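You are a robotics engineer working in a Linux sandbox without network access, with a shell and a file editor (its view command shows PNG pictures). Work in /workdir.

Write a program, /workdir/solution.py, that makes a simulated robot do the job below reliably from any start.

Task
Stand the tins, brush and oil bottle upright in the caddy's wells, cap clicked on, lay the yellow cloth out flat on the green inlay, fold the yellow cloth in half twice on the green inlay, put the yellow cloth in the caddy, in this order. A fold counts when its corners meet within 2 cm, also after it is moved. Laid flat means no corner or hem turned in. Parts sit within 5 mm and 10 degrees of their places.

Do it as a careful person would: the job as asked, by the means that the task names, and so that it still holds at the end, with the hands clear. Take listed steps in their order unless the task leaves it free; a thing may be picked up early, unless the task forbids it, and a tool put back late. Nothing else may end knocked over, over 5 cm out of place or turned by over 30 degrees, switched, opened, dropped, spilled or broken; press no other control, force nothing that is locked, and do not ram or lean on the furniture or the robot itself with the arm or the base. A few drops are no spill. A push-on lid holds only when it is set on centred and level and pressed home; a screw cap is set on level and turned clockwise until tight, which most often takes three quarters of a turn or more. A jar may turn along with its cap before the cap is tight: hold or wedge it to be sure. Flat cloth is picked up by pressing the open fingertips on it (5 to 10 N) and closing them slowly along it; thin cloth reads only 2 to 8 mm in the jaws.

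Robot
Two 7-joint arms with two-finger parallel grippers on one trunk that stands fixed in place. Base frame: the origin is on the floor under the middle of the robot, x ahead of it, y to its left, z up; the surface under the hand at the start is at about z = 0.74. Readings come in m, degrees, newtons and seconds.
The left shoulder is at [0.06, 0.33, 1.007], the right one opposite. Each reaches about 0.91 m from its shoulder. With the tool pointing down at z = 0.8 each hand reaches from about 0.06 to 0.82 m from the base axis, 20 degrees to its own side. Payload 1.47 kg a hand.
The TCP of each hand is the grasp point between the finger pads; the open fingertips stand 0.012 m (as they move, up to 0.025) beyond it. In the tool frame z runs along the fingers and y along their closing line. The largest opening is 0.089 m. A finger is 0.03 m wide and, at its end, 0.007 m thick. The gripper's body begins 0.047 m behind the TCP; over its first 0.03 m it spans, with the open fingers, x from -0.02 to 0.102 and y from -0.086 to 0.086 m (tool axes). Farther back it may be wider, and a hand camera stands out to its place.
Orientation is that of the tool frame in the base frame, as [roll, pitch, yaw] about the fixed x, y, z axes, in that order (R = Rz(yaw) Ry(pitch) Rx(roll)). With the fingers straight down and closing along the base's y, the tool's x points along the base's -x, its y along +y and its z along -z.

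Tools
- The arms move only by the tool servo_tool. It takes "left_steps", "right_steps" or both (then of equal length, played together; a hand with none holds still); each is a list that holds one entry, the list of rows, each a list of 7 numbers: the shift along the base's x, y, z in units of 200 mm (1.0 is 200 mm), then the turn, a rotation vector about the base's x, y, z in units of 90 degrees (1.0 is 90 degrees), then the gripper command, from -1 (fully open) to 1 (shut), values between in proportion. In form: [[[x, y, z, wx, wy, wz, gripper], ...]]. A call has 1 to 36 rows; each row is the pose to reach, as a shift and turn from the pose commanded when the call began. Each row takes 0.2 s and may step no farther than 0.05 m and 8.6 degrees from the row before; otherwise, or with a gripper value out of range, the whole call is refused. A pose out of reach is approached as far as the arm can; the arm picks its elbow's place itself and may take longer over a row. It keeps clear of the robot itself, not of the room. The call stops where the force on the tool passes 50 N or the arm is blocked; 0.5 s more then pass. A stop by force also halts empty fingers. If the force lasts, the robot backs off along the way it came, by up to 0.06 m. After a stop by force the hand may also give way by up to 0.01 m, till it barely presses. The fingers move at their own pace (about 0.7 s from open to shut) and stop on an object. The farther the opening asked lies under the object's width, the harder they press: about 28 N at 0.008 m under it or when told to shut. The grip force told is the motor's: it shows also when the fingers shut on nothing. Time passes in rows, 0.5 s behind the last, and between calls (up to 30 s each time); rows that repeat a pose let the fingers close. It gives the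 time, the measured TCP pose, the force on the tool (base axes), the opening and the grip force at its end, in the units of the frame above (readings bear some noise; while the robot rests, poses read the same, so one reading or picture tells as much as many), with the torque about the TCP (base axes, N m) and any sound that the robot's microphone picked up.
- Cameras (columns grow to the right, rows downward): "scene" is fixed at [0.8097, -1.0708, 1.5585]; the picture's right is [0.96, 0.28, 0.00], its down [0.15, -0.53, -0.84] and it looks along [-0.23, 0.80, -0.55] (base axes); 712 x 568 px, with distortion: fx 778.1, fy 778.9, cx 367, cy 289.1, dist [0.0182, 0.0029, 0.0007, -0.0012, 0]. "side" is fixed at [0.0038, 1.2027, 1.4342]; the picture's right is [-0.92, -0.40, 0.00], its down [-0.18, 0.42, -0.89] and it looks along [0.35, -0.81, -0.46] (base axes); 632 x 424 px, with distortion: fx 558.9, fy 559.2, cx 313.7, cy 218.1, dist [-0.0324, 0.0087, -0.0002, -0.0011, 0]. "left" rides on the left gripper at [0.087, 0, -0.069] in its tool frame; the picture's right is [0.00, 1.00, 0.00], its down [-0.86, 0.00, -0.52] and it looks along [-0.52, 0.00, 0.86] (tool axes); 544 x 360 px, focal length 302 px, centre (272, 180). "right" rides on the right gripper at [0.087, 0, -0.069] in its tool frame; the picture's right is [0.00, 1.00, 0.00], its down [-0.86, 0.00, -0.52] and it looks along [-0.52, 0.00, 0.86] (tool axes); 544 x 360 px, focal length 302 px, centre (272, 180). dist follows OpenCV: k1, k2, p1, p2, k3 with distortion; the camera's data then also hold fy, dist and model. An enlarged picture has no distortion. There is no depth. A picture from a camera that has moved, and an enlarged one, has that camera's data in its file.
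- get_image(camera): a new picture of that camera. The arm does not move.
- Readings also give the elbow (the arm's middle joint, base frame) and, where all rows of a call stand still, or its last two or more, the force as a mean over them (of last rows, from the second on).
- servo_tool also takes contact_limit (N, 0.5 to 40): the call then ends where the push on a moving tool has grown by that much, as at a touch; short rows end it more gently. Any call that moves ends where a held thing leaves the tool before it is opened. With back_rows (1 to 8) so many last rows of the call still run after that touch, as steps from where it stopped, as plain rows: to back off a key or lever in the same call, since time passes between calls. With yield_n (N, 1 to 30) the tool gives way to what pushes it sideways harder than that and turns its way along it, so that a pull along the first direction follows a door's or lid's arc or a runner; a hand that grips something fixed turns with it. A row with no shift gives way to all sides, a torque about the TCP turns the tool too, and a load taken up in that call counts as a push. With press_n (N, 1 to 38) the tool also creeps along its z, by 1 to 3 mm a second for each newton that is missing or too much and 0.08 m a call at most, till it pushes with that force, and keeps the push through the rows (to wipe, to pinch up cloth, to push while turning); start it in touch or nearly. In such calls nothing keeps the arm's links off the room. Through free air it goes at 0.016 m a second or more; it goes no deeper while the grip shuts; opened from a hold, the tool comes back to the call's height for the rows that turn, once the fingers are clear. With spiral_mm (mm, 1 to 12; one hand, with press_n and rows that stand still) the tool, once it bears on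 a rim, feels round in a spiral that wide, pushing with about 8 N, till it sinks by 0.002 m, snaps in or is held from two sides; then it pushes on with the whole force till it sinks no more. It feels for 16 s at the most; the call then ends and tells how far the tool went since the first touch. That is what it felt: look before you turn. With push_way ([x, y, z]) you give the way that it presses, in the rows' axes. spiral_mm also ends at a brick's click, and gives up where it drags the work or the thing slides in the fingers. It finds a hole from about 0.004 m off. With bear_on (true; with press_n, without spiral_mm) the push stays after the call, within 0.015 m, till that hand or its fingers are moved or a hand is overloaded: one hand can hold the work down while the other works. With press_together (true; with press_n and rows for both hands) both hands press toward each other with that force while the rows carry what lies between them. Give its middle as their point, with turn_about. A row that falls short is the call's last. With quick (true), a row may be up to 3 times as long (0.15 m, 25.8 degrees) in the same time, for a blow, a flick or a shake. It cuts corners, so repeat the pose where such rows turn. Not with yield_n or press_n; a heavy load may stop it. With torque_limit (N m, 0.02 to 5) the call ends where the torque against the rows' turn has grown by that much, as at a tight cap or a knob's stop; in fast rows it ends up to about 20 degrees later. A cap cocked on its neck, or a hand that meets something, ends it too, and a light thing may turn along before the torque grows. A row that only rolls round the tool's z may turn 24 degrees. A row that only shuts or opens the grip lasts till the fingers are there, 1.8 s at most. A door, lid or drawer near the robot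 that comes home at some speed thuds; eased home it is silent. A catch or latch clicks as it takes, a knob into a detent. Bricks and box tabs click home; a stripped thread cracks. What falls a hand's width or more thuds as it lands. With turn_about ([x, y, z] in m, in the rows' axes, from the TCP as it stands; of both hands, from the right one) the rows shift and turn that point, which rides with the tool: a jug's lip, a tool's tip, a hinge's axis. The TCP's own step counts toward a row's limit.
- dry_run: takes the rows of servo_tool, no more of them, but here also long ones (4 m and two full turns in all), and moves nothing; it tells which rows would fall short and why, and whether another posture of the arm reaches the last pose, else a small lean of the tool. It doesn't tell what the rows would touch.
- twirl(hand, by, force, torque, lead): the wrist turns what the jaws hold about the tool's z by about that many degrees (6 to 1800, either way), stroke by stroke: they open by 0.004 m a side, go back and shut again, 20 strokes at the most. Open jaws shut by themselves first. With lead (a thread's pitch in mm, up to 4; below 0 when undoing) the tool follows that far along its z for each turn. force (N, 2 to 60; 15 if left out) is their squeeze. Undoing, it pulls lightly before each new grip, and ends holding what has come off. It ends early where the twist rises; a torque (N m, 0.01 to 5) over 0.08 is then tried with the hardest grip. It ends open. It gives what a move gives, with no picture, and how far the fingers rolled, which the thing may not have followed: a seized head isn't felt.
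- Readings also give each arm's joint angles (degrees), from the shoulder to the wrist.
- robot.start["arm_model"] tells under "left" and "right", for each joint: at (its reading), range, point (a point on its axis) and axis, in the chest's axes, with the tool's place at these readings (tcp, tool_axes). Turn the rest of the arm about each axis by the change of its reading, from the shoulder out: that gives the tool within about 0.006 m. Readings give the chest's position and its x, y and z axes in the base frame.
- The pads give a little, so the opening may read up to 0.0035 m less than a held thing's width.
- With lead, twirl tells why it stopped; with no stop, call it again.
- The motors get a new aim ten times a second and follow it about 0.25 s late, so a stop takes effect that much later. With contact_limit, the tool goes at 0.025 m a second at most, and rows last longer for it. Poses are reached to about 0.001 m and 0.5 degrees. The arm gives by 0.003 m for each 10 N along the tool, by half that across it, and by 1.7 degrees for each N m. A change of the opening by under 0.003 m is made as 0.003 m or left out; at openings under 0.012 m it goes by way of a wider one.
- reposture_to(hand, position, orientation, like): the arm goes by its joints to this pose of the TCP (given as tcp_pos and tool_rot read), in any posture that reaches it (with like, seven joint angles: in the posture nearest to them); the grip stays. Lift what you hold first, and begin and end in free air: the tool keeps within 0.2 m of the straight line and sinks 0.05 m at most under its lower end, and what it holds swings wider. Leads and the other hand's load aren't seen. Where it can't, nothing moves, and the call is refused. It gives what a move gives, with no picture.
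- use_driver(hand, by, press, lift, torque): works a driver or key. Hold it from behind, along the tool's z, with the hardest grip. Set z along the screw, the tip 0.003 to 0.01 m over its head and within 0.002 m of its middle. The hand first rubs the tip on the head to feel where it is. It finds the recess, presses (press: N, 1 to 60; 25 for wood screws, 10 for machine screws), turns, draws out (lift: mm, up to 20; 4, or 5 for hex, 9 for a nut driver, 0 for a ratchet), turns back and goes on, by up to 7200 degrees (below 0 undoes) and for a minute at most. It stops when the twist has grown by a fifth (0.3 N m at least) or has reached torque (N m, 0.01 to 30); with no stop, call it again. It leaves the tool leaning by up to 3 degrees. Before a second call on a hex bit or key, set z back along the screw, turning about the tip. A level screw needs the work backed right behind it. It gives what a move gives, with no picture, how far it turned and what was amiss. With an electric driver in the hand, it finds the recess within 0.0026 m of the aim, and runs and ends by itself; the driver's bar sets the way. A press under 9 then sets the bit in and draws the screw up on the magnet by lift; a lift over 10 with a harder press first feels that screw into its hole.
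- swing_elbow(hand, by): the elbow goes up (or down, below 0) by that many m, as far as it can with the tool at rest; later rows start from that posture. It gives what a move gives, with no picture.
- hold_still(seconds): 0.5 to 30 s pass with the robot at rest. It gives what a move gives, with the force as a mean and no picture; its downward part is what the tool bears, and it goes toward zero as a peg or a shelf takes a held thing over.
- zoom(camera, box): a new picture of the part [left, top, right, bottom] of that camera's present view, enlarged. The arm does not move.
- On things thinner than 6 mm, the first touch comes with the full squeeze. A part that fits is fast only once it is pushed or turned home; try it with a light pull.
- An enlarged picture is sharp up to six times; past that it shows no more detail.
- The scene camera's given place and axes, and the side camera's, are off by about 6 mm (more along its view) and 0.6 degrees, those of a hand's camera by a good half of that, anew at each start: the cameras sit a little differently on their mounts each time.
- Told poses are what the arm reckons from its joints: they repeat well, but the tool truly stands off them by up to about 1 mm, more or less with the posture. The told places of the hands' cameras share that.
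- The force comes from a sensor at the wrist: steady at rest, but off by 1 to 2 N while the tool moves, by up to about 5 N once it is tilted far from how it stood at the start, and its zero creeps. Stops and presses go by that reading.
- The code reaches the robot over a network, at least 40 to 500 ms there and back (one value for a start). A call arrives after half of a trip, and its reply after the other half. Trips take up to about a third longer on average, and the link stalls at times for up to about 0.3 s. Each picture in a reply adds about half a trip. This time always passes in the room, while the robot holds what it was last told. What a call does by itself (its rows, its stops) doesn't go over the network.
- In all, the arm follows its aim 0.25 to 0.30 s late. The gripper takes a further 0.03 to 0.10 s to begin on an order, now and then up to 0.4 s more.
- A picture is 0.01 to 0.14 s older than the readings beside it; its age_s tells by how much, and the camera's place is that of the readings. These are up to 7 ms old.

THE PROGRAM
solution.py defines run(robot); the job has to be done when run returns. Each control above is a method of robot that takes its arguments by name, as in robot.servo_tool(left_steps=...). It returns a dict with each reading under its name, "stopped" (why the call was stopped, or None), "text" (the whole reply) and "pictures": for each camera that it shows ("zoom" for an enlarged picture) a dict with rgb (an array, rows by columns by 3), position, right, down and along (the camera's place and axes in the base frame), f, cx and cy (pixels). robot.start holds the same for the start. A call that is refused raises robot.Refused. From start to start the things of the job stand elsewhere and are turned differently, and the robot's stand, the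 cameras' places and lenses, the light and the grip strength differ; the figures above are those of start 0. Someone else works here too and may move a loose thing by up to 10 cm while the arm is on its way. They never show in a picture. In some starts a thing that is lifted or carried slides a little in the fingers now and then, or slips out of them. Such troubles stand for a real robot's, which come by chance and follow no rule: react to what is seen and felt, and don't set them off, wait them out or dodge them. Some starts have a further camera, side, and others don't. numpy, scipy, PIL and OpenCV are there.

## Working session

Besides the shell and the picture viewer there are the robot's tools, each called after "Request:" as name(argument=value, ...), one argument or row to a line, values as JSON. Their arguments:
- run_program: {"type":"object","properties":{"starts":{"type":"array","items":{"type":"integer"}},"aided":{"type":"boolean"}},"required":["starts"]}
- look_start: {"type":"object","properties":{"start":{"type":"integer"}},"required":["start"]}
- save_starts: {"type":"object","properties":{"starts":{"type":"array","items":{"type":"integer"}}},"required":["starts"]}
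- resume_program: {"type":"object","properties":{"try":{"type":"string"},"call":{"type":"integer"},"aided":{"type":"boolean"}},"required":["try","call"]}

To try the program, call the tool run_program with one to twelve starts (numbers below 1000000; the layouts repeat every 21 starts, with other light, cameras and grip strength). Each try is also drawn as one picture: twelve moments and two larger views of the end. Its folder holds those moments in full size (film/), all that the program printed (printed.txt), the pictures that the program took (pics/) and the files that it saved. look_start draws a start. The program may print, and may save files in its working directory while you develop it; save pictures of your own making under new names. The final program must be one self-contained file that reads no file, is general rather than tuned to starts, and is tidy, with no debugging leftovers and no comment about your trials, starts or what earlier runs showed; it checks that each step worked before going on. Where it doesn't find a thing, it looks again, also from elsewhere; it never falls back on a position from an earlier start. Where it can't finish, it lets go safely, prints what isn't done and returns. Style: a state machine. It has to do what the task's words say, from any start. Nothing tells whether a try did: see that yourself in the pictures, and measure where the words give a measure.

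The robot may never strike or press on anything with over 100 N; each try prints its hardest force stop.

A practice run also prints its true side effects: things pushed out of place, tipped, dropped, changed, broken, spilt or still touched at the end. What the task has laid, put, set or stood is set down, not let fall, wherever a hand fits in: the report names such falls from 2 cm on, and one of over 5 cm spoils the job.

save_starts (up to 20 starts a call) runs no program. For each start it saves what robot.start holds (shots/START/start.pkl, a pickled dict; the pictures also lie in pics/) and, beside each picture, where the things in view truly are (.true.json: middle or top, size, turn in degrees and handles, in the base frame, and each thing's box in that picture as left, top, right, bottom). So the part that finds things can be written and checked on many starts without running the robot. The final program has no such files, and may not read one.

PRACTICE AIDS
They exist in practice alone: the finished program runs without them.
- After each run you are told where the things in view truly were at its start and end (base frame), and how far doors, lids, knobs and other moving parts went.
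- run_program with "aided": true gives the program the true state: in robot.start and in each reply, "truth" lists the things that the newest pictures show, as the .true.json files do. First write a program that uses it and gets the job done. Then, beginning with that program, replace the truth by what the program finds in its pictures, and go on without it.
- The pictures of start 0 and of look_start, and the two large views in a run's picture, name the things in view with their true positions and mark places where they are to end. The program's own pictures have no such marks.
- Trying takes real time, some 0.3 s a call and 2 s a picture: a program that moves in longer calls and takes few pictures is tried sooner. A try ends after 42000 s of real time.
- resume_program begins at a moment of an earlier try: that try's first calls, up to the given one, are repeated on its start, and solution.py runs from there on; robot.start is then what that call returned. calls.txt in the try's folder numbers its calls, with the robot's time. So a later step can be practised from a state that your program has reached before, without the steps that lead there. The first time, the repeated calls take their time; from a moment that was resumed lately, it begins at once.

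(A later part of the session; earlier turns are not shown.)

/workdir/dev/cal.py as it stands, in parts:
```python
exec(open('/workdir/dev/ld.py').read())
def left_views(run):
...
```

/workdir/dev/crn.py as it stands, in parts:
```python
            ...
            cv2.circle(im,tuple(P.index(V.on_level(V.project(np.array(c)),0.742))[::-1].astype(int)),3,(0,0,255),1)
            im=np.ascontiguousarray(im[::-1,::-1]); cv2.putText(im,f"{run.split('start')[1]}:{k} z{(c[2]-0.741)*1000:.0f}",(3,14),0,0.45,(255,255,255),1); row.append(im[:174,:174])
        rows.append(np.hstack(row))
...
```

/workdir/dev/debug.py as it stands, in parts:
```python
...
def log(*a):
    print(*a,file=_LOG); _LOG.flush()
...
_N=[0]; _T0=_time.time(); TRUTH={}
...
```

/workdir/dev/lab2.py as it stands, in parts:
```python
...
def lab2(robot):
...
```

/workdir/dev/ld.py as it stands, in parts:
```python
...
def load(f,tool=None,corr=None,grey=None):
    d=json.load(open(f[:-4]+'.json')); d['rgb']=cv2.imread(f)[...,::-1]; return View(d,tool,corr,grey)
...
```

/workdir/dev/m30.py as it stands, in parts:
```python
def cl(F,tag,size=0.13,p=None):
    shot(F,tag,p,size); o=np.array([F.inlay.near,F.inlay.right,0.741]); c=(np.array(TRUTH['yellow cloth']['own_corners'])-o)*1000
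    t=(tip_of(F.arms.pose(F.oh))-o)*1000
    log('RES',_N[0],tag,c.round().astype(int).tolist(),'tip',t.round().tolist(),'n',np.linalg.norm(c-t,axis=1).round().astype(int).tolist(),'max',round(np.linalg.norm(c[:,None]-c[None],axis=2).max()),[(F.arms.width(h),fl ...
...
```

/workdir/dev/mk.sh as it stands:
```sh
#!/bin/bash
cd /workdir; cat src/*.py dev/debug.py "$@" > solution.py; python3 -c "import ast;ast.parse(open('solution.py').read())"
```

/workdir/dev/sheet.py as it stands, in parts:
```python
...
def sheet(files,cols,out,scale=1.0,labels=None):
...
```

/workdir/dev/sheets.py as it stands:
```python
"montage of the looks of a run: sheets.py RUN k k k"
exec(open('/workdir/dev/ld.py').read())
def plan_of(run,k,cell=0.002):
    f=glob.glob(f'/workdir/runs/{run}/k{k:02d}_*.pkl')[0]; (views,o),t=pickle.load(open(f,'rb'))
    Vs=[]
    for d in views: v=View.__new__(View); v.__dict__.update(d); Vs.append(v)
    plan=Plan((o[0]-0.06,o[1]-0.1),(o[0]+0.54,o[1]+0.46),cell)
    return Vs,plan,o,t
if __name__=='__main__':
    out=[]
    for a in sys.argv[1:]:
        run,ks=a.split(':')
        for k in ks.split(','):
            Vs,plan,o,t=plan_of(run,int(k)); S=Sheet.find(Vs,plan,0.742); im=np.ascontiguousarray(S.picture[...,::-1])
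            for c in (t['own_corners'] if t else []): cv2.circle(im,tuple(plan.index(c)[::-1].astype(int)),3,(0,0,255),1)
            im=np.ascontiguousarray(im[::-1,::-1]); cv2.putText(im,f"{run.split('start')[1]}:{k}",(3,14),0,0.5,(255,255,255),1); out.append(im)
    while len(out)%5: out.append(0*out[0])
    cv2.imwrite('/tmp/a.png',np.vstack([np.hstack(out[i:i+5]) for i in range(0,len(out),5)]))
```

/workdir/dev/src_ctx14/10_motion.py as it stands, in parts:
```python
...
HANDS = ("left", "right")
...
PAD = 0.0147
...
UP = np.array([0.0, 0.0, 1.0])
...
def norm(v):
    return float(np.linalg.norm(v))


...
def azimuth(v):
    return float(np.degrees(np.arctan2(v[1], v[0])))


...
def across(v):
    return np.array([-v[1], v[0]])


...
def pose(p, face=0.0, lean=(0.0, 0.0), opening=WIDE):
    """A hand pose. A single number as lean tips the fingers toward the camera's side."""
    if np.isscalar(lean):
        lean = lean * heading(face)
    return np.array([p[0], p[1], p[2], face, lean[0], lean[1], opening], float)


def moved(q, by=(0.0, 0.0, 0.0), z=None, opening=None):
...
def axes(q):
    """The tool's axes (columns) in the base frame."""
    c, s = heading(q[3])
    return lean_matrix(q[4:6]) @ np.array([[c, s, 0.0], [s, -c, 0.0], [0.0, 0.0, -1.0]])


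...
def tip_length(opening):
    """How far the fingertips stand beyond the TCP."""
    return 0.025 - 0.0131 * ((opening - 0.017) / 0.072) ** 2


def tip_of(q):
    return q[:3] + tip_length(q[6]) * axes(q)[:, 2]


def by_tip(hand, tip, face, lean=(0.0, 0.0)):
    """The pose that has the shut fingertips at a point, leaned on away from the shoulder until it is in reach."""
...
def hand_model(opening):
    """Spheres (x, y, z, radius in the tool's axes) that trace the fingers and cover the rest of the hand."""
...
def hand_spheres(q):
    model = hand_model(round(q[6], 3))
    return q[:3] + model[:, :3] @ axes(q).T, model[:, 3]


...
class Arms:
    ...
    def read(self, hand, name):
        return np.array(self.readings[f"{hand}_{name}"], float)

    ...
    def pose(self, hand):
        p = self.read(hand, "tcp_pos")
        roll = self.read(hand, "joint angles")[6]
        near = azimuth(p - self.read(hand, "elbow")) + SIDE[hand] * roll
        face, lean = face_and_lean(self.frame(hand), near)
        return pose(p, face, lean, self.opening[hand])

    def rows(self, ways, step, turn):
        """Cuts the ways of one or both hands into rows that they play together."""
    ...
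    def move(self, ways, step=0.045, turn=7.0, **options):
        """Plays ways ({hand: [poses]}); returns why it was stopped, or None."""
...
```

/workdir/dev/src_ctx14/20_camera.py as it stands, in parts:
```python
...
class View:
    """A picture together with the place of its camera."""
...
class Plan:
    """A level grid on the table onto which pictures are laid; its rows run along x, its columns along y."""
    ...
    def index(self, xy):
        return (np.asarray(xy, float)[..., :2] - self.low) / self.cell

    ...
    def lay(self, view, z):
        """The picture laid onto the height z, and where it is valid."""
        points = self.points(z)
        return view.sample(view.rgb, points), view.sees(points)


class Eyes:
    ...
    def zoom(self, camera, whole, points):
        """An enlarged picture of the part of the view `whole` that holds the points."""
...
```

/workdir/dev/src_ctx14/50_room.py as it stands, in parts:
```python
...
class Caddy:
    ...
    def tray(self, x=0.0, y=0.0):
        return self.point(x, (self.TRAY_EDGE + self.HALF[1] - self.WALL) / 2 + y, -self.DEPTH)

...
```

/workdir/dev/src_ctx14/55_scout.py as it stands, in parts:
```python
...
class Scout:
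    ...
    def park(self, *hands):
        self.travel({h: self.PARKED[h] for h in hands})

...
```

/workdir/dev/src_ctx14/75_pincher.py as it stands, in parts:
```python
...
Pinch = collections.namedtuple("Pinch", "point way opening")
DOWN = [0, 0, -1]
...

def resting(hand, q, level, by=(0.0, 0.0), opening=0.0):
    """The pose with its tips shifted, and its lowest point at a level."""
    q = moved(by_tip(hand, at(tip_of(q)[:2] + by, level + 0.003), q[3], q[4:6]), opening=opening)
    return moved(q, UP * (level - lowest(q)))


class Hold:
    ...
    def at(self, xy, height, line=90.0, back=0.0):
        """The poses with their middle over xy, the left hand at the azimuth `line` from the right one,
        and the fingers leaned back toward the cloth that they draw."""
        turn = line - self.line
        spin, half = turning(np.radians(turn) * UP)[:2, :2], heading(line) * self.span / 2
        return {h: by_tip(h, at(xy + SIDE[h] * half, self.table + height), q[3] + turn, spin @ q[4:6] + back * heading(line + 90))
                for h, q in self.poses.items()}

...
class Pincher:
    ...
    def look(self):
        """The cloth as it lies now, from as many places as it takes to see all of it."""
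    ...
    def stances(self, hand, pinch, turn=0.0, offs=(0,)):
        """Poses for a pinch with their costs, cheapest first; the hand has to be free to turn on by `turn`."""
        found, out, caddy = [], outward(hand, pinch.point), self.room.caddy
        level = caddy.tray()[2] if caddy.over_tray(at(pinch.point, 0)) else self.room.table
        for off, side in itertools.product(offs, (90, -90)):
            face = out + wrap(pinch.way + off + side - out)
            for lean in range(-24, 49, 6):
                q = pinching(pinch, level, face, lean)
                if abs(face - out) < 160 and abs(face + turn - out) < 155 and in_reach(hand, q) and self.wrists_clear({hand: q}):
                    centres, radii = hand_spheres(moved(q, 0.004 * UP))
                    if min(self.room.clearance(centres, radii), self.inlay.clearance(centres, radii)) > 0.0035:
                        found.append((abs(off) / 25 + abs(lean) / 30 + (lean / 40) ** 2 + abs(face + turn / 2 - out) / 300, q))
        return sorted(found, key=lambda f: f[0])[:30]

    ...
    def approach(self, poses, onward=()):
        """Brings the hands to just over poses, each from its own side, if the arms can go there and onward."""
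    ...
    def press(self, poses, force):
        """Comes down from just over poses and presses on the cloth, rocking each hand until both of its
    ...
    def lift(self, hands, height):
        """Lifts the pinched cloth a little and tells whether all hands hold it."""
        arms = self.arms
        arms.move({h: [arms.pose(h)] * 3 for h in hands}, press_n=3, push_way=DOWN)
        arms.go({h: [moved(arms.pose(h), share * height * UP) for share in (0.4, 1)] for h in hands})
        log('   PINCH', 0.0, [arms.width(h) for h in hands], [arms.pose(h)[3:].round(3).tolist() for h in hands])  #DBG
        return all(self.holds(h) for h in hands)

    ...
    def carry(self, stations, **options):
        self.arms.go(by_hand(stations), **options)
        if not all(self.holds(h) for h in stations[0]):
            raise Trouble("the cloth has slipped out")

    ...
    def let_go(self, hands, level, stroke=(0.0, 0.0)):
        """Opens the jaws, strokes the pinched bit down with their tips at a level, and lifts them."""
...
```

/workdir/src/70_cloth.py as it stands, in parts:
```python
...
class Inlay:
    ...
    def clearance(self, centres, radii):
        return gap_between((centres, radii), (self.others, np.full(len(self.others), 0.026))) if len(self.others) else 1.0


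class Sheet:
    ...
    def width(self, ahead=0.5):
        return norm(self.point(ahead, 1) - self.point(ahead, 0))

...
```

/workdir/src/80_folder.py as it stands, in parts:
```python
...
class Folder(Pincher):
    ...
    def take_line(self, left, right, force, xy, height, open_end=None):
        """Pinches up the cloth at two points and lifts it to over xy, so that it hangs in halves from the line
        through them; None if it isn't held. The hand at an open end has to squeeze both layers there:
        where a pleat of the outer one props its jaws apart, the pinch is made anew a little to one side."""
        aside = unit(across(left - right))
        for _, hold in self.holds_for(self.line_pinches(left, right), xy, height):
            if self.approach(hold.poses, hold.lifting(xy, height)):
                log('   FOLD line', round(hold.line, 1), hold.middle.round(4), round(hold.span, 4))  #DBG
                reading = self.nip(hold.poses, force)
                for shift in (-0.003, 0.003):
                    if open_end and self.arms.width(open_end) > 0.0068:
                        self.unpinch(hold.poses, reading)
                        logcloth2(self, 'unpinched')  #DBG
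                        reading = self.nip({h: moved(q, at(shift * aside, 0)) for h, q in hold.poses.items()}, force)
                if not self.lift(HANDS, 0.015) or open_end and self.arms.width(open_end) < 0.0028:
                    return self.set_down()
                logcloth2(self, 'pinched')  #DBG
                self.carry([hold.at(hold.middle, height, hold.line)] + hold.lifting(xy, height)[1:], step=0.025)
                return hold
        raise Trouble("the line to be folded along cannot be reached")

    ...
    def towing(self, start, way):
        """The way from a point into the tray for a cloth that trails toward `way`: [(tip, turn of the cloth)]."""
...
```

View /tmp/a.png

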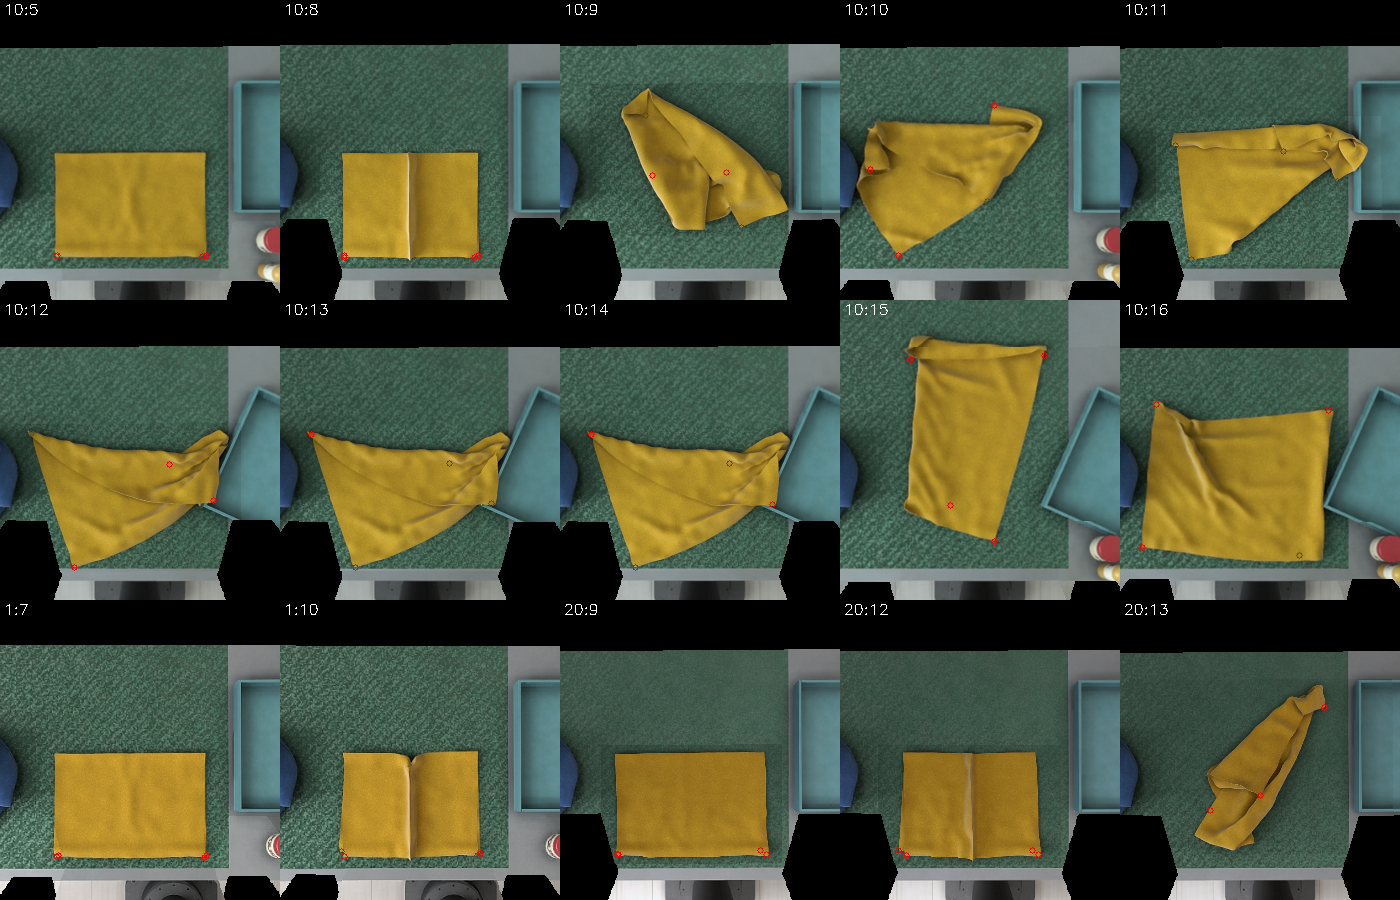

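```bash
cd /workdir; python3 dev/sheets.py 090_start15:3,4,5,6,7,8,9,10,13,14,15 090_start0:3,4,5,6; grep "SHEET\|choose\|TAUT\|DRAPE\|PINCH" runs/090_start15/log.txt | sed -n '14,50p' | cut -c1-220
```

```text
   TAUT 0.25 [ 0.1 -2.9 -0.9] [ 0.1  2.3 -0.1]
   DRAPE 0.23 0.42
   SHEET k3 area 0.921 L [409, 407] W [277, 275] short [4, 5, 20, 21, -1, -1, 2, -2] over [-19, -21, -120] | open 0.9 c [[23, 40, 0], [29, 299, 5], [423, 295, 13], [433, 36, 10]] pairs [410, 394, 259, 259, 475, 482]
   choose 8.35 8.56 88 [([0.485, 0.224], 1.0), ([0.476, -0.048], 1.0)]
   PINCH 0.0 [0.0016, 0.0112] [[89.803, 1.199, -0.304, 0.0], [85.493, 2.715, 0.087, 0.0]]
   TAUT 0.2614 [ 0.1 -3.  -1.1] [-0.1  2.1 -0.2]
   DRAPE 0.39 0.42
   SHEET k4 area 0.965 L [415, 410] W [288, 282] short [-3, 1, 10, 13, 3, -1, 0, -4] over [-17, -23, -102] | open 0.95 c [[420, 29, 18], [440, 298, 1], [25, 320, 0], [24, 55, 14]] pairs [397, 416, 270, 265, 491, 482]
   choose 10.04 10.23 89 [([0.482, 0.244], 1.0), ([0.474, -0.039], 1.0)]
   PINCH 0.0 [0.0024, 0.0032] [[-94.503, 1.611, 0.074, 0.0], [87.1, 1.898, -0.096, 0.0]]
   TAUT 0.2547 [-0.2 -2.7 -1.1] [ 0.1  1.9 -0.3]
   DRAPE 0.39 0.42
   SHEET k5 area 0.927 L [407, 411] W [280, 275] short [5, 1, 19, 21, -1, -2, 6, 1] over [-26, -8, -122] | open 0.92 c [[33, 20, 0], [27, 283, 2], [421, 300, 13], [438, 37, 12]] pairs [406, 395, 263, 264, 479, 479]
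   choose 8.35 8.58 91 [([0.482, 0.207], 1.0), ([0.488, -0.069], 1.0)]
   PINCH 0.0 [0.0024, 0.004] [[95.799, 1.383, 0.241, 0.0], [93.504, 2.408, -0.053, 0.0]]
   TAUT 0.2544 [-0.4 -2.3 -1.4] [-0.1  1.6 -0.5]
   DRAPE 0.39 0.42
   SHEET k6 area 0.952 L [409, 413] W [291, 277] short [3, -1, 10, 17, 7, -1, 4, -4] over [-23, -4, -124] | open 0.93 c [[426, 34, 15], [423, 298, 16], [25, 291, 0], [37, 25, 15]] pairs [389, 398, 264, 267, 477, 473]
   choose 10.68 10.86 92 [([0.482, 0.215], 1.0), ([0.48899999260902405, -0.07800000160932541], 0.8)]
   PINCH 0.0 [0.0024, 0.0029] [[-91.995, 1.788, -0.363, 0.0], [91.897, 1.892, 0.263, 0.0]]
   TAUT 0.2607 [-0.2 -2.4 -1.2] [-0.2  2.  -0.2]
   DRAPE 0.39 0.42
   SHEET k7 area 0.937 L [407, 409] W [281, 279] short [4, 3, 17, 18, -1, -1, 4, 0] over [-27, -7, -115] | open 0.92 c [[39, 19, 0], [28, 285, 0], [420, 306, 13], [447, 42, 10]] pairs [409, 393, 266, 265, 477, 484]
   choose 8.94 9.15 92 [([0.483, 0.209], 1.0), ([0.496, -0.071], 1.0)]
   PINCH 0.0 [0.0024, 0.004] [[-85.996, 1.032, -0.429, 0.0], [97.195, 1.748, 0.523, 0.0]]
   TAUT 0.2543 [ 0.1 -1.8 -1.3] [ 0.   1.4 -0.2]
   DRAPE 0.39 0.42
   SHEET k8 area 0.954 L [410, 416] W [289, 276] short [1, -3, 11, 18, 5, -1, 5, -3] over [-24, 1, -124] | open 0.94 c [[433, 35, 16], [424, 298, 15], [25, 281, 0], [44, 15, 15]] pairs [390, 400, 263, 267, 477, 474]
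   choose 9.81 10.03 92 [([0.484, 0.204], 0.97), ([0.496, -0.078], 1.0)]
   PINCH 0.0 [0.0024, 0.0029] [[-88.697, 1.804, -0.159, 0.0], [95.202, 1.901, 0.073, 0.0]]
   TAUT 0.2512 [-0.1 -1.2 -0.8] [-0.2  1.6 -0.1]
   DRAPE 0.39 0.42
   SHEET k9 area 0.926 L [409, 407] W [275, 278] short [3, 5, 21, 20, -2, -1, 2, -5] over [-28, 17, -120] | open 0.92 c [[57, -6, 0], [28, 257, 0], [419, 301, 13], [463, 44, 10]] pairs [409, 394, 265, 261, 475, 484]
   choose 8.36 8.59 96 [([0.483, 0.181], 1.0), ([0.516, -0.094], 1.0)]
   PINCH 0.0 [0.0024, 0.004] [[-82.202, 2.166, 0.398, 0.0], [-77.409, 2.353, 0.935, 0.0]]
   TAUT 0.2509 [ 0.  -1.6 -1.3] [ 0.   1.2 -0.4]
   DRAPE 0.39 0.42
```

View /tmp/a.png

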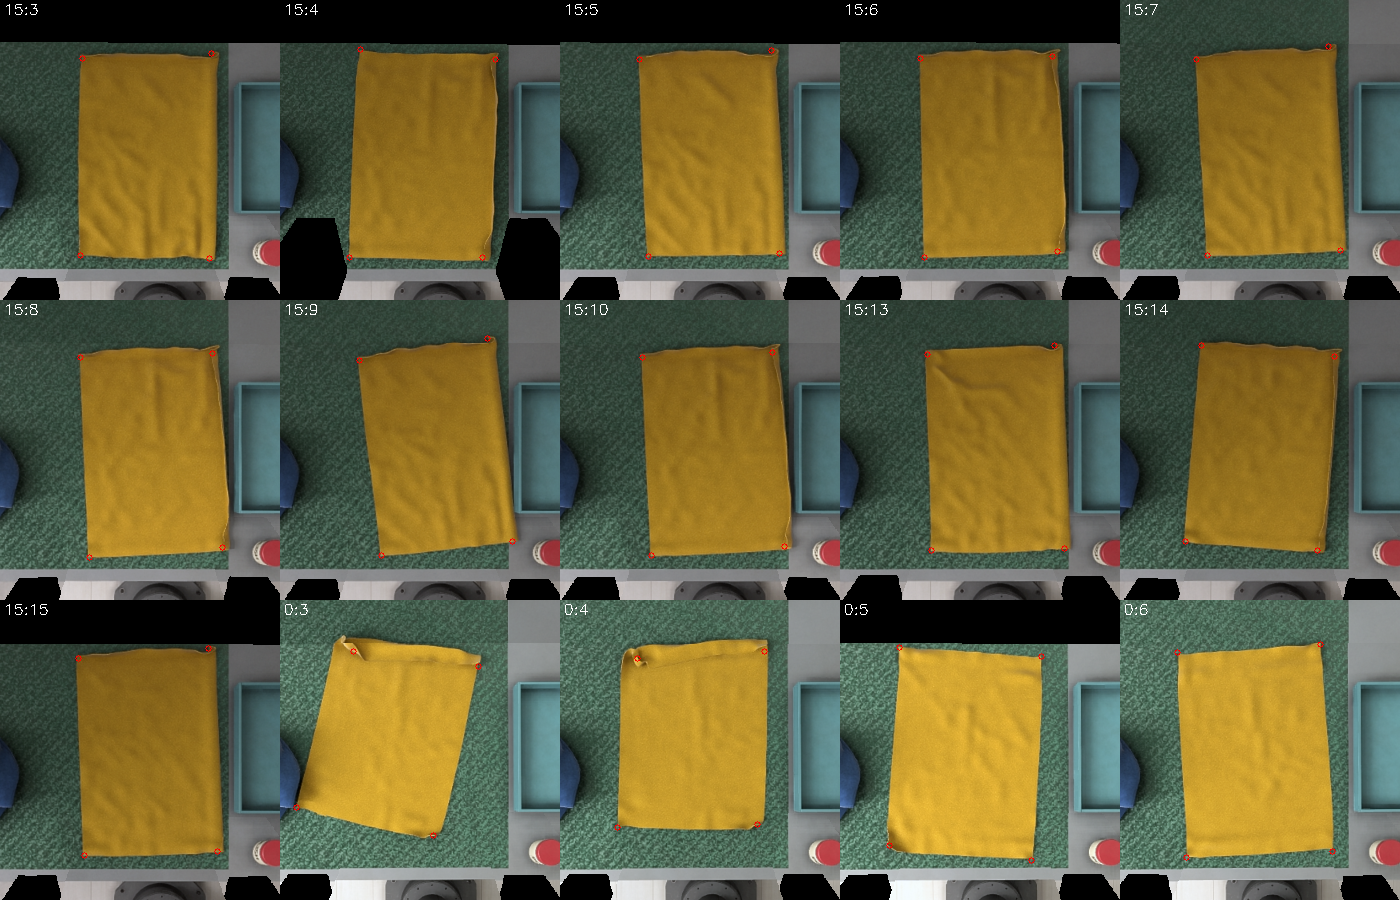

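```bash
cd /workdir; for s in 0 2 5 6 9 11 13 18; do echo s$s $(grep -A60 "===== stow_cloth" runs/090_start$s/log.txt | grep "NIP\|PINCH\|SLACK" | cut -c1-100 | tr '\n' ' '); done; cat > dev/cz.py <<'E'
"close views of the folded stack: cz.py RUN:k ..."
exec(open('/workdir/dev/ld.py').read())
out=[]
for a in sys.argv[1:]:
    run,ks=a.split(':')
    for k in ks.split(','):
        f=glob.glob(f'/workdir/runs/{run}/k{int(k):02d}_*.pkl')[0]; (views,o),t=pickle.load(open(f,'rb'))
        v=View.__new__(View); v.__dict__.update(views[0]); c=np.array(t['own_corners']); m=np.array(t['centre'] if 'centre' in t else t['middle'])[:2]
        plan=Plan(m-0.125,m+0.125,0.00072); im=np.ascontiguousarray(plan.lay(v,c[:,2].mean())[0].astype(np.uint8)[...,::-1])
        for p in c: cv2.circle(im,tuple(plan.index(p)[::-1].astype(int)),2,(0,0,255),-1)
        im=np.ascontiguousarray(im[::-1,::-1]); cv2.putText(im,f"{run.split('start')[1]}:{k}",(3,14),0,0.5,(255,255,255),1); out.append(im[:345,:345])
while len(out)%4: out.append(0*out[0])
cv2.imwrite('/tmp/a.png',np.vstack([np.hstack(out[i:i+4]) for i in range(0,len(out),4)]))
E
python3 dev/cz.py 090_start2:15,16 090_start5:13,14 090_start13:13,14 090_start18:12,13 090_start9:10,11 090_start0:14,15
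```

```text
s0 NIP 5.0 [0.0107] PINCH 0.0 [0.0047] [[89.0, -0.103, -0.198, 0.0]]
s2 NIP 5.0 [0.0109] PINCH 0.0 [0.0105] [[89.509, -3.297, 0.328, 0.0]]
s5 NIP 5.0 [0.0108] PINCH 0.0 [0.0108] [[91.2, -4.299, -0.09, 0.0]]
s6 SLACK [(0.0052, 6.8)] NIP 5.0 [0.0039] PINCH 0.0 [0.0039] [[90.5, -3.9, -0.034, 0.0]]
s9 NIP 5.0 [0.0063] PINCH 0.0 [0.0048] [[90.406, -3.701, 0.174, 0.0]]
s11 NIP 5.0 [0.0104] PINCH 0.0 [0.01] [[91.404, -4.501, -0.01, 0.0]]
s13 SLACK [(0.0039, 9.2)] NIP 5.0 [0.0031] PINCH 0.0 [0.0031] [[88.088, -4.408, -0.153, 0.0]]
s18 SLACK [(0.0036, 8.7)] NIP 5.0 [0.0032] PINCH 0.0 [0.0032] [[89.59, -3.802, -0.273, 0.0]]
```

View /tmp/a.png

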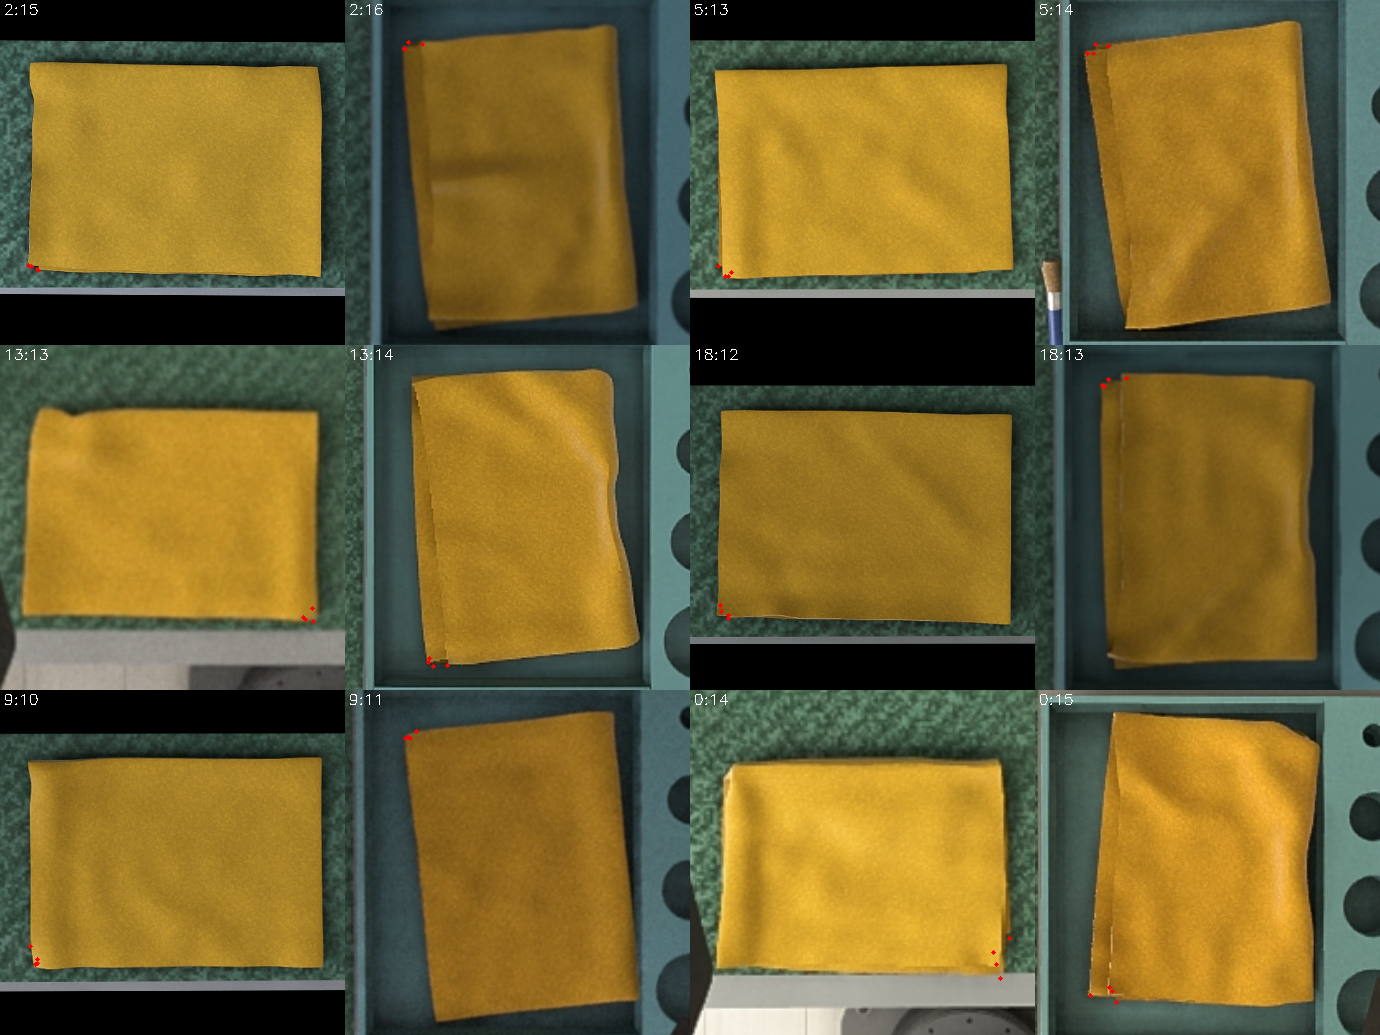

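```bash
cd /workdir; grep -l "stow\|towing" dev/[lm]*.py | tr '\n' ' '; echo; for d in runs/0[3-7]*; do j=$(grep -m1 "^JOB" $d/log.txt 2>/dev/null | cut -c1-170); [ -n "$j" ] && echo "$(basename $d) $j"; done | tail -70
```

```text
dev/l6.py dev/lab2.py dev/lh.py dev/ls.py dev/m12.py dev/m14.py dev/m16.py dev/m2.py dev/m26.py dev/m3.py dev/m4.py dev/m5.py dev/m7.py dev/m9.py 
030_start9 JOB {'s': 9, 'do': '12'}
031_start12 JOB {'s': 12, 'do': '12'}
032_start12 JOB {'s': 12, 'do': 'qq1'}
033_start12 JOB {'s': 12, 'do': '2', 'mode': 'drape'}
034_start12 JOB {'s': 12, 'do': '2', 'mode': 'trailer'}
035_start12 JOB {'s': 12, 'do': 'B'}
036_start12 JOB {'s': 12, 'do': 'aB', 'ch': 0.0045}
037_start12 JOB {'s': 12, 'do': '2', 'out': 0.09, 'lean': -15, 'dry': 1}
038_start12 JOB {'s': 12, 'trials': [(0.1545, 0.07, 10), (0.0515, 0.046, 10), (0.103, 0.055, 7)]}
039_start12 JOB {'s': 12, 'do': 'qqq', 'pulls': [0.008, 0.014, 0.024]}
040_start12 JOB {'s': 12, 'do': 'qq12'}
041_start9 JOB {'s': 9, 'do': 'qq12'}
043_start9 JOB {'s': 9, 'do': '2', 'end': (-15, -45), 'afar': 0.04}
044_start9 JOB {'s': 9, 'do': '2p', 'end': (-15, -15), 'afar': 0.04, 'lev': 0.006, 'stroke': 0.03}
045_start12 JOB {'s': 12, 'do': '2', 'end': (-15, -45), 'afar': 0.04}
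046_start9 JOB {'s': 9, 'tests': [(0.13, 0.08, 0, 0.02, 4), (0.13, 0.92, 0, 0.03, 4), (0.13, 0.08, 0, 0.026, 7), (0.15, 0.92, 0, 0.04, 3)]}
047_start9 JOB {'s': 9, 'do': 's'}
049_start9 JOB {'s': 9, 'do': 'l2ole'}
050_start9 JOB {'s': 9, 'do': 'l2ole'}
051_start9 JOB {'s': 9, 'do': 'le'}
052_start9 JOB {'s': 9, 'do': 'ble'}
053_start9 JOB {'s': 9, 'do': 'bbbble'}
054_start9 JOB {'s': 9, 'do': 'bbule'}
055_start9 JOB {'s': 9, 'do': 'l2ole'}
056_start9 JOB {'s': 9, 'do': ['l', {'w': 0.06, 'depth': 0.08}, 'g', 'l', 'g', 'l', 'g', 'l', 'e']}
057_start9 JOB {'s': 9, 'do': ['l', 'f'], 'w': 0.045, 'depth': 0.035}
058_start9 JOB {'s': 9, 'do': 'lglglglgle', 'w': 0.045, 'depth': 0.035}
059_start9 JOB {'s': 9, 'do': 'lstlplcl'}
062_start7 JOB None
063_start22 JOB None
064_start7 JOB {'run': '061_start7', 'call': 435, 'do': 'lvl', 'aim': 0.018, 'lean': 35, 'ins': (0.026, 0.026)}
065_start7 JOB {'run': '061_start7', 'call': 435, 'tests': [{}, {'rows': 8}, {'f': 5}, {'side': 1}, {'f': 16}]}
066_start7 JOB {'run': '061_start7', 'call': 435, 'tests': [{}, {'rows': 8}, {'f': 5}, {'side': 1}, {'f': 16}]}
067_start7 JOB {'run': '061_start7', 'call': 435, 'f': 5, 'shut': ((0.012, 0), (0, 0))}
068_start7 JOB {'run': '061_start7', 'call': 435, 'f': 4, 'w': 0.05, 'shut': ((0.012, 0), (0, 0))}
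069_start7 JOB {'run': '061_start7', 'call': 435, 'do': 's', 'sf': 5}
070_start7 JOB {'run': '061_start7', 'call': 435, 'tests': [{'f': 6}, {'f': 6, 'secs': 7, 'dx': 0.012, 'dy': 0.012}, {'f': 20, 'secs': 4}]}
071_start7 JOB {'run': '061_start7', 'call': 435, 'do': 'job', 'folds': 1}
072_start7 JOB {'run': '061_start7', 'call': 435, 'do': 'smooth'}
073_start7 JOB {'run': '061_start7', 'call': 435, 'aim': -0.005, 'ops': [('close', 8), ('cycle', 0.016), ('cycle', 0.016), ('fcycle', 0.016, 3), ('twist', 15), ('fcycle', 0.016, 1),
074_start7 JOB {'run': '061_start7', 'call': 435, 'aim': 0.0, 'ops': [('close', 8), ('re', 0.003), ('re', 0.006), ('re', -0.003), ('re', -0.006), ('re', 0)]}
075_start7 JOB {'run': '061_start7', 'call': 435, 'aim': -0.005, 'ops': [('close', 8), ('cycle', 0.016), ('cycle', 0.016), ('fcycle', 0.016, 3), ('twist', 15), ('fcycle', 0.016, 1),
076_start7 JOB {'run': '061_start7', 'call': 435, 'aim': 0.0, 'ops': [('close', 8), ('re', 0.003), ('re', 0.006), ('re', -0.003), ('re', -0.006), ('re', 0)]}
077_start7 JOB {'run': '061_start7', 'call': 435, 'trials': [(0.086, 0), (0.086, -0.003), (0.049, 0), (0.049, -0.003), (0.064, 0), (0.064, -0.003), (0.075, 0), (0.075, -0.003), (0.0
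```

```bash
cd /workdir; python3 - <<'E'
def sub(f,a,b,n=1):
    s=open(f).read(); assert s.count(a)>=1,(f,a); open(f,'w').write(s.replace(a,b,n))
sub('src/80_folder.py',"""if not self.lift(HANDS, 0.015) or open_end and self.arms.width(open_end) < 0.0028:""","""if not self.lift(HANDS, 0.015):""")
sub('src/75_pincher.py',"""                    if min(self.room.clearance(centres, radii), self.inlay.clearance(centres, radii)) > 0.0035:
""","""                    between = np.linspace(centres[:40], centres[45:85], 5)
                    if min(self.room.clearance(centres, radii), self.room.clearance(between), self.inlay.clearance(centres, radii)) > 0.0035:
""")
E
python3 - <<'E'
exec(open('/workdir/dev/ld.py').read())
m=hand_model(0.04); print(m.shape); print(m[:3],m[39:46],m[83:86])
E
cat dev/m26.py; cat dev/res.sh; sed -n '/===== stow_cloth/,$p' runs/090_start5/log.txt | cut -c1-250
```

```text
(95, 4)
[[-0.0147     -0.02        0.02366321  0.        ]
 [-0.0147     -0.027       0.02366321  0.        ]
 [-0.00735    -0.02        0.02366321  0.        ]] [[ 0.0147     -0.036      -0.01233679  0.        ]
 [ 0.         -0.036      -0.02633679  0.016     ]
 [ 0.         -0.046      -0.062       0.019     ]
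 [ 0.         -0.022      -0.077       0.03      ]
 [ 0.         -0.015      -0.115       0.04      ]
 [-0.0147      0.02        0.02366321  0.        ]
 [-0.0147      0.027       0.02366321  0.        ]] [[ 0.0147      0.036      -0.01233679  0.        ]
 [ 0.          0.036      -0.02633679  0.016     ]
 [ 0.          0.046      -0.062       0.019     ]]
def edge_on(F,tag,p,face=-90,dist=0.2,slant=58,size=0.075):
    F.scout.park('left'); F.scout.travel({'right':viewing(p,dist,face,slant)},0.04); v=F.eyes.look('right')
    z=F.eyes.zoom('right',v,np.array([p+(a,b,c) for a in (-size,size) for b in (-size,size) for c in (-0.005,0.025)]))
    im=np.ascontiguousarray(z.rgb[::-1,::-1,::-1]); cv2.imwrite(tag+'.png',cv2.resize(im,(900,int(900*im.shape[0]/im.shape[1]))))
class Lab3(Job):
    def get_ready(self): return self.look_at_cloth
    def press_cloth(self):
        shot(self.folder,'folded',at(self.sheet.middle,0.745),0.11); return Job.press_cloth(self)
    def stow_cloth(self):
        shot(self.folder,'pressed',at(self.sheet.middle,0.745),0.11); return Job.stow_cloth(self)
    def judge_cloth(self):
        shot(self.folder,'rejected',at(self.sheet.middle,0.745),0.11); return None
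    def check_cloth(self):
        Job.check_cloth(self); shot(self.folder,'tray',self.room.caddy.tray(),0.11); return None
def run(robot):
    v,J,A,F=lab2(robot); J.__class__=Lab3; J.folds=1; J.MISFIT={1:0.03,2:0.05}; J.run()
#!/bin/bash
cd /workdir; date; for d in $(ls -d runs/* | tail -${1:-1}); do echo $d; grep -E "JOB|TRY|RES|SHOT|PINCH|SHEET|SLACK|REFUSED|TROUBLE" $d/log.txt | sed -e 's/ short .*| open/ open/' | cut -c1-220; done; python3 dev/shots.py 2>/dev/null
===== stow_cloth None 328
#329 servo_tool t=687.8 real3  n12 L[0.3596, 0.3802, 1.0795][0, 0, 0] F[-0.1, 0.1, -0.1] w0.0888 g0.1 | stops so far: 1, the hardest at 71 N
#330 servo_tool t=690.5 real2  n9 R[0.6598, -0.2869, 1.0002][0, 31, 0] F[0.2, 0.6, 2.3] w0.0888 g0.1 | stops so far: 1, the hardest at 71 N
#331 get_image t=None real1 {'camera': 'right'}
   caddy check [ 0.2 -0.3  0. ] 0.01 0.95
#332 dry_run t=None real1 every row is in reach
#333 servo_tool t=696.2 real5  n21 R[0.607, 0.0426, 0.7925][91, 0, 0] F[0.8, 0.2, 1.8] w0.044 g0.1 | stops so far: 1, the hardest at 71 N
#334 servo_tool t=697.4 real2  n2 R[0.6057, 0.0419, 0.7749][91, 0, 0] F[0.6, 0.3, 1.6] w0.044 g0.0 | stops so far: 1, the hardest at 71 N
#335 servo_tool t=698.4 real5  n1 R[0.6078, 0.0424, 0.7672][91, 0, 0] F[0.5, 0.5, 2.2] w0.044 g0.1 | stops so far: 1, the hardest at 71 N
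#336 servo_tool t=700.0 real10 {'press_n': 6.6, 'push_way': [0, 0, -1]} n4 R[0.6075, 0.0422, 0.7667][91, -1, 0] F[0.6, 0.1, 5.8] w0.044 g0.4 | stops so far: 1, the hardest at 71 N
   press right 4.2 -0.76 [-0.5   0.09]
#337 servo_tool t=701.6 real11 {'press_n': 6.6, 'push_way': [0, 0, -1]} n4 R[0.6079, 0.0424, 0.7664][91, -1, 0] F[0.0, -0.5, 6.7] w0.044 g0.8 | stops so far: 1, the hardest at 71 N
   press right 5.1 -0.57 [-1.1  -0.02]
#338 servo_tool t=703.2 real13 {'press_n': 6.6, 'push_way': [0, 0, -1]} n4 R[0.6077, 0.0424, 0.7662][91, -2, 0] F[0.6, 0.4, 5.8] w0.044 g0.6 | stops so far: 1, the hardest at 71 N
   press right 4.2 -0.59 [-1.6  -0.14]
#339 servo_tool t=704.8 real14 {'press_n': 6.6, 'push_way': [0, 0, -1]} n4 R[0.6076, 0.0422, 0.7659][91, -2, 0] F[0.8, 0.2, 6.2] w0.044 g0.7 | stops so far: 1, the hardest at 71 N
   press right 4.6 -0.99 [-2.3   0.15]
#340 servo_tool t=706.3 real15 {'press_n': 6.6, 'push_way': [0, 0, -1]} n4 R[0.6083, 0.0425, 0.7656][91, -3, 0] F[0.4, -0.6, 7.2] w0.0444 g1.3 | stops so far: 1, the hardest at 71 N
   press right 5.6 -1.05 [-2.8   0.04]
#341 servo_tool t=708.0 real19 {'press_n': 6.6, 'push_way': [0, 0, -1]} n4 R[0.6084, 0.0424, 0.7655][91, -4, 0] F[0.4, -0.5, 7.1] w0.044 g0.3 | stops so far: 1, the hardest at 71 N
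   press right 5.5 -0.42 [-3.6  -0.18]
#342 servo_tool t=709.5 real17 {'press_n': 6.6, 'push_way': [0, 0, -1]} n4 R[0.6083, 0.0423, 0.7656][91, -4, 0] F[0.5, -0.3, 6.9] w0.044 g0.8 | stops so far: 1, the hardest at 71 N
   press right 5.3 0.48 [-4.    0.01]
#343 servo_tool t=712.5 real40 {'press_n': 6.6, 'push_way': [0, 0, -1]} n11 R[0.5863, 0.0424, 0.7681][91, -4, 0] F[2.2, 0.8, 6.5] w0.0108 g26.1 | stops so far: 1, the hardest at 71 N
   NIP 5.0 [0.0108]
#344 servo_tool t=713.9 real18 {'press_n': 3, 'push_way': [0, 0, -1]} n3 R[0.5849, 0.0421, 0.7684][91, -4, 0] F[1.4, 0.6, 3.7] w0.0108 g25.2 | stops so far: 1, the hardest at 71 N
#345 servo_tool t=715.1 real12  n2 R[0.5844, 0.0411, 0.7783][91, -4, 0] F[0.6, 0.6, 0.9] w0.0108 g24.4 | stops so far: 1, the hardest at 71 N
   PINCH 0.0 [0.0108] [[91.2, -4.299, -0.09, 0.0]]
#346 get_image t=None real3 {'camera': 'scene'}
    laid [[3, 318, 0], [-2, 313, 5], [-3, 311, 5], [0, 309, 3]] tips [[-97, 557, 327], [126, 218, 13]]
#347 servo_tool t=723.5 real74  n36 R[0.6984, -0.3396, 0.7922][2, 0, 0] F[1.0, 0.8, 1.4] w0.0108 g25.0 | stops so far: 1, the hardest at 71 N
#348 servo_tool t=724.7 real12  n1 R[0.6983, -0.347, 0.7796][2, 0, 0] F[0.8, 0.4, 1.3] w0.0108 g25.5 | stops so far: 1, the hardest at 71 N
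#349 get_image t=None real3 {'camera': 'scene'}
    laid [[330, -29, 5], [328, -38, 9], [323, -23, 13], [323, -27, 8]] tips [[-97, 557, 327], [241, -170, 14]]
#350 servo_tool t=726.7 real16  n1 R[0.6982, -0.3471, 0.7795][2, 0, 0] F[0.7, 0.4, 1.1] w0.014 g0.7 | stops so far: 1, the hardest at 71 N
#351 servo_tool t=728.5 real15  n5 R[0.6982, -0.3469, 0.83][2, 0, 0] F[1.0, 0.7, 1.1] w0.02 g0.0 | stops so far: 1, the hardest at 71 N
===== check_cloth None 351
#352 servo_tool t=731.6 real2  n8 R[0.66, -0.2873, 0.9997][0, 31, 0] F[0.5, 0.7, 1.9] w0.0883 g0.0 | stops so far: 1, the hardest at 71 N
#353 get_image t=None real1 {'camera': 'right'}
   kept 14 tray
   SHEET k14 area 0.256 L [204, 209] W [148, 152] short  over [-123, 197, -445] | open 0.26 c [[330, -29, 5], [328, -38, 8], [323, -23, 13], [323, -27, 8]] pairs [8, 17, 10, 6, 12, 12]
===== finish None 353
#354 servo_tool t=734.7 real2  n9 L[0.3609, 0.3794, 1.0805][0, 0, 0] F[-0.1, 0.0, -0.4] w0.0888 g0.1 n9 R[0.3596, -0.3799, 1.0796][0, 0, 0] F[0.4, 0.3, 1.1] w0.0883 g0.0 | stops so far: 1, the hardest at 71 N
```

```bash
cd /workdir; python3 - <<'E'
def sub(f,a,b,n=1):
    s=open(f).read(); assert s.count(a)>=1,(f,a); open(f,'w').write(s.replace(a,b,n))
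sub('src/75_pincher.py',"""                    centres, radii = hand_spheres(moved(q, 0.004 * UP))
                    between = np.linspace(centres[:40], centres[45:85], 5)
                    if min(self.room.clearance(centres, radii), self.room.clearance(between), self.inlay.clearance(centres, radii)) > 0.0035:
""","""                    centres, radii = swept_spheres(moved(q, 0.004 * UP))
                    if min(self.room.clearance(centres, radii), self.inlay.clearance(centres, radii)) > 0.0035:
""")
sub('src/75_pincher.py','''def resting(hand''','''def swept_spheres(q):
    """The hand, with the points that its fingertips pass as they shut."""
    centres, radii = hand_spheres(q)
    swept = tip_of(q) + np.array(list(itertools.product((-PAD, PAD), np.linspace(-q[6] / 2, q[6] / 2, 9), [0]))) @ axes(q).T
    return np.vstack([centres, swept]), np.pad(radii, (0, len(swept)))


def resting(hand''')
E
cat > dev/m31.py <<'E'
def rel(F,tag,way=None):
    c=np.array(TRUTH['yellow cloth']['own_corners'])*1000; d=np.linalg.norm(c[:,None]-c[None],axis=2); c[:,:2]-=c[:,:2].mean(0); c[:,2]-=c[:,2].min()
    log('RES',_N[0],tag,c.round().astype(int).tolist(),'max',round(d.max()),F.arms.width('right'))
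def sh(F,tag,size=0.05,p=None):
    V=F.eyes.look('scene'); p=tip_of(F.arms.pose('right')) if p is None else p
    Z=F.eyes.zoom('scene',V,p+size*np.vstack([np.eye(3),-np.eye(3)])); cv2.imwrite(f's{_N[0]:03d}_{tag}.png',Z.rgb[...,::-1]); rel(F,tag)
def nip2(F,q,way,v):
    A=F.arms; h='right'; w=q[6]; reading=F.press({h:q},v.get('f',5)); p=A.pose(h); tip=tip_of(p); rows=[]
    inner=tip+at(way,0)*w/2; l0=p[4:6]@way; d=np.tan(np.radians(l0))*(w+0.007); log('RES lean',l0,d)
    if v.get('pics'): sh(F,'pressed')
    for share in (*np.linspace(0,1,9),1,1):
        o=w*(1-share); l=l0
        if v.get('tilt'): l=np.clip(np.degrees(np.arctan(d/(max(o,0.004)+0.007))),-v['tilt'],v['tilt'])
        r=pose(p,p[3],p[4:6]+(l-l0)*way,o); r[:3]=tip+at(way,0)*w/2*share*v.get('drift',1)-tip_length(w)*axes(r)[:,2]; rows.append(r)
    A.move({h:rows},press_n=reading,push_way=DOWN); log('RES shut',A.width(h),A.read(h,'finger_force'))
    for _ in range(3):
        if A.read(h,'finger_force')<16: A.move({h:[moved(A.pose(h),opening=o) for o in (0.007,0,0)]})
    return reading
def stow2(F,sheet,v):
    A=F.arms; spine,way=sheet.spine; depth,out=v.get('depth',0.035),v.get('out',0.01)
    pinch=Pinch(spine+(depth-out)/2*way+v.get('along',0)*across(way),azimuth(way),depth+out)
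    path=F.towing(spine+depth*way+v.get('along',0)*across(way),way)
    for _,q in F.stances('right',pinch,path[-1][1])[:6]:
        def stations(q): return [{'right':by_tip('right',tip,q[3]+turn,(1-k/len(path))*q[4:6])} for k,(tip,turn) in enumerate(path)]
        if F.approach({'right':q},stations(q)[2::3]+stations(q)[-1:]):
            rel(F,'before'); reading=nip2(F,q,way,v); sh(F,'nip'); F.lift(['right'],0.012); st=stations(q)
            if v.get('pics'):
                F.carry(st[:8],step=0.02); sh(F,'tow',0.1); st=st[8:]
            F.carry(st,step=0.02); sh(F,'laid',0.1)
            F.let_go(['right'],F.room.caddy.tray()[2]+0.01); sh(F,'free',0.11,F.room.caddy.tray()); return
def run(robot):
    v,J,A,F=lab2(robot); S=F.look(); F.scout.park('left'); stow2(F,S,v)
E
cat > dev/jobs.txt <<'E'
dict(run='090_start5',call=328,pics=1)
dict(run='090_start5',call=328,tilt=20,pics=1)
dict(run='090_start5',call=328,depth=0.022,out=0.008)
E
: > dev/variant.txt; dev/mk.sh dev/lab2.py dev/m31.py
```

```text
(no output)
```

Request:
resume_program(
  try="090_start5",
  call=328,
  aided=true,
)

```text
start 5: the program ran to its end; ended at 711 s after 33 calls; force stops 1, the hardest at 71 N; side effects: none; picture: runs/091_start5/film.png
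truly, at the start (base frame, m): polish tin middle [0.492, -0.244, 0.762], turned -87.0 degrees; wax tin middle [0.459, -0.33, 0.762], turned -12.0 degrees; oil bottle middle [0.525, -0.349, 0.782], turned 143.0 degrees; dusting brush middle [0.5, -0.144, 0.748], turned 35.0 degrees; black bottle cap middle [0.504, -0.458, 0.749], turned 160.0 degrees; yellow cloth middle [0.699, 0.022, 0.756], its own corners [[0.645, 0.07, 0.741], [0.58, 0.041, 0.757], [0.754, -0.099, 0.743], [0.743, 0.064, 0.742]], 23% lying open; green inlay top [0.738, 0.177, 0.74], turned -90.0 degrees; caddy top [0.698, -0.288, 0.745], turned -90.0 degrees; caddy middle [0.698, -0.32, 0.753], turned -90.0 degrees
truly, at the end (base frame, m): polish tin middle [0.492, -0.244, 0.762], turned -87.0 degrees; wax tin middle [0.459, -0.33, 0.762], turned -12.0 degrees; oil bottle middle [0.525, -0.349, 0.782], turned 143.0 degrees; dusting brush middle [0.59, -0.18, 0.748], turned -86.0 degrees; black bottle cap middle [0.504, -0.458, 0.749], turned 160.0 degrees; yellow cloth middle [0.684, -0.3, 0.753], its own corners [[0.763, -0.294, 0.746], [0.72, -0.198, 0.746], [0.821, -0.238, 0.774], [0.79, -0.222, 0.747]], 31% lying open; green inlay top [0.738, 0.177, 0.74], turned -90.0 degrees; caddy top [0.698, -0.288, 0.745], turned -90.0 degrees; caddy middle [0.698, -0.32, 0.753], turned -90.0 degrees; blue t-shirt middle [0.645, 0.332, 0.762], its own corners (two of the hem, then the upper outer ends) [[0.594, 0.309, 0.743], [0.649, 0.338, 0.742], [0.677, 0.27, 0.741], [0.601, 0.447, 0.741]], the middle of its top edge [0.69, 0.367, 0.742], 22% lying open
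```

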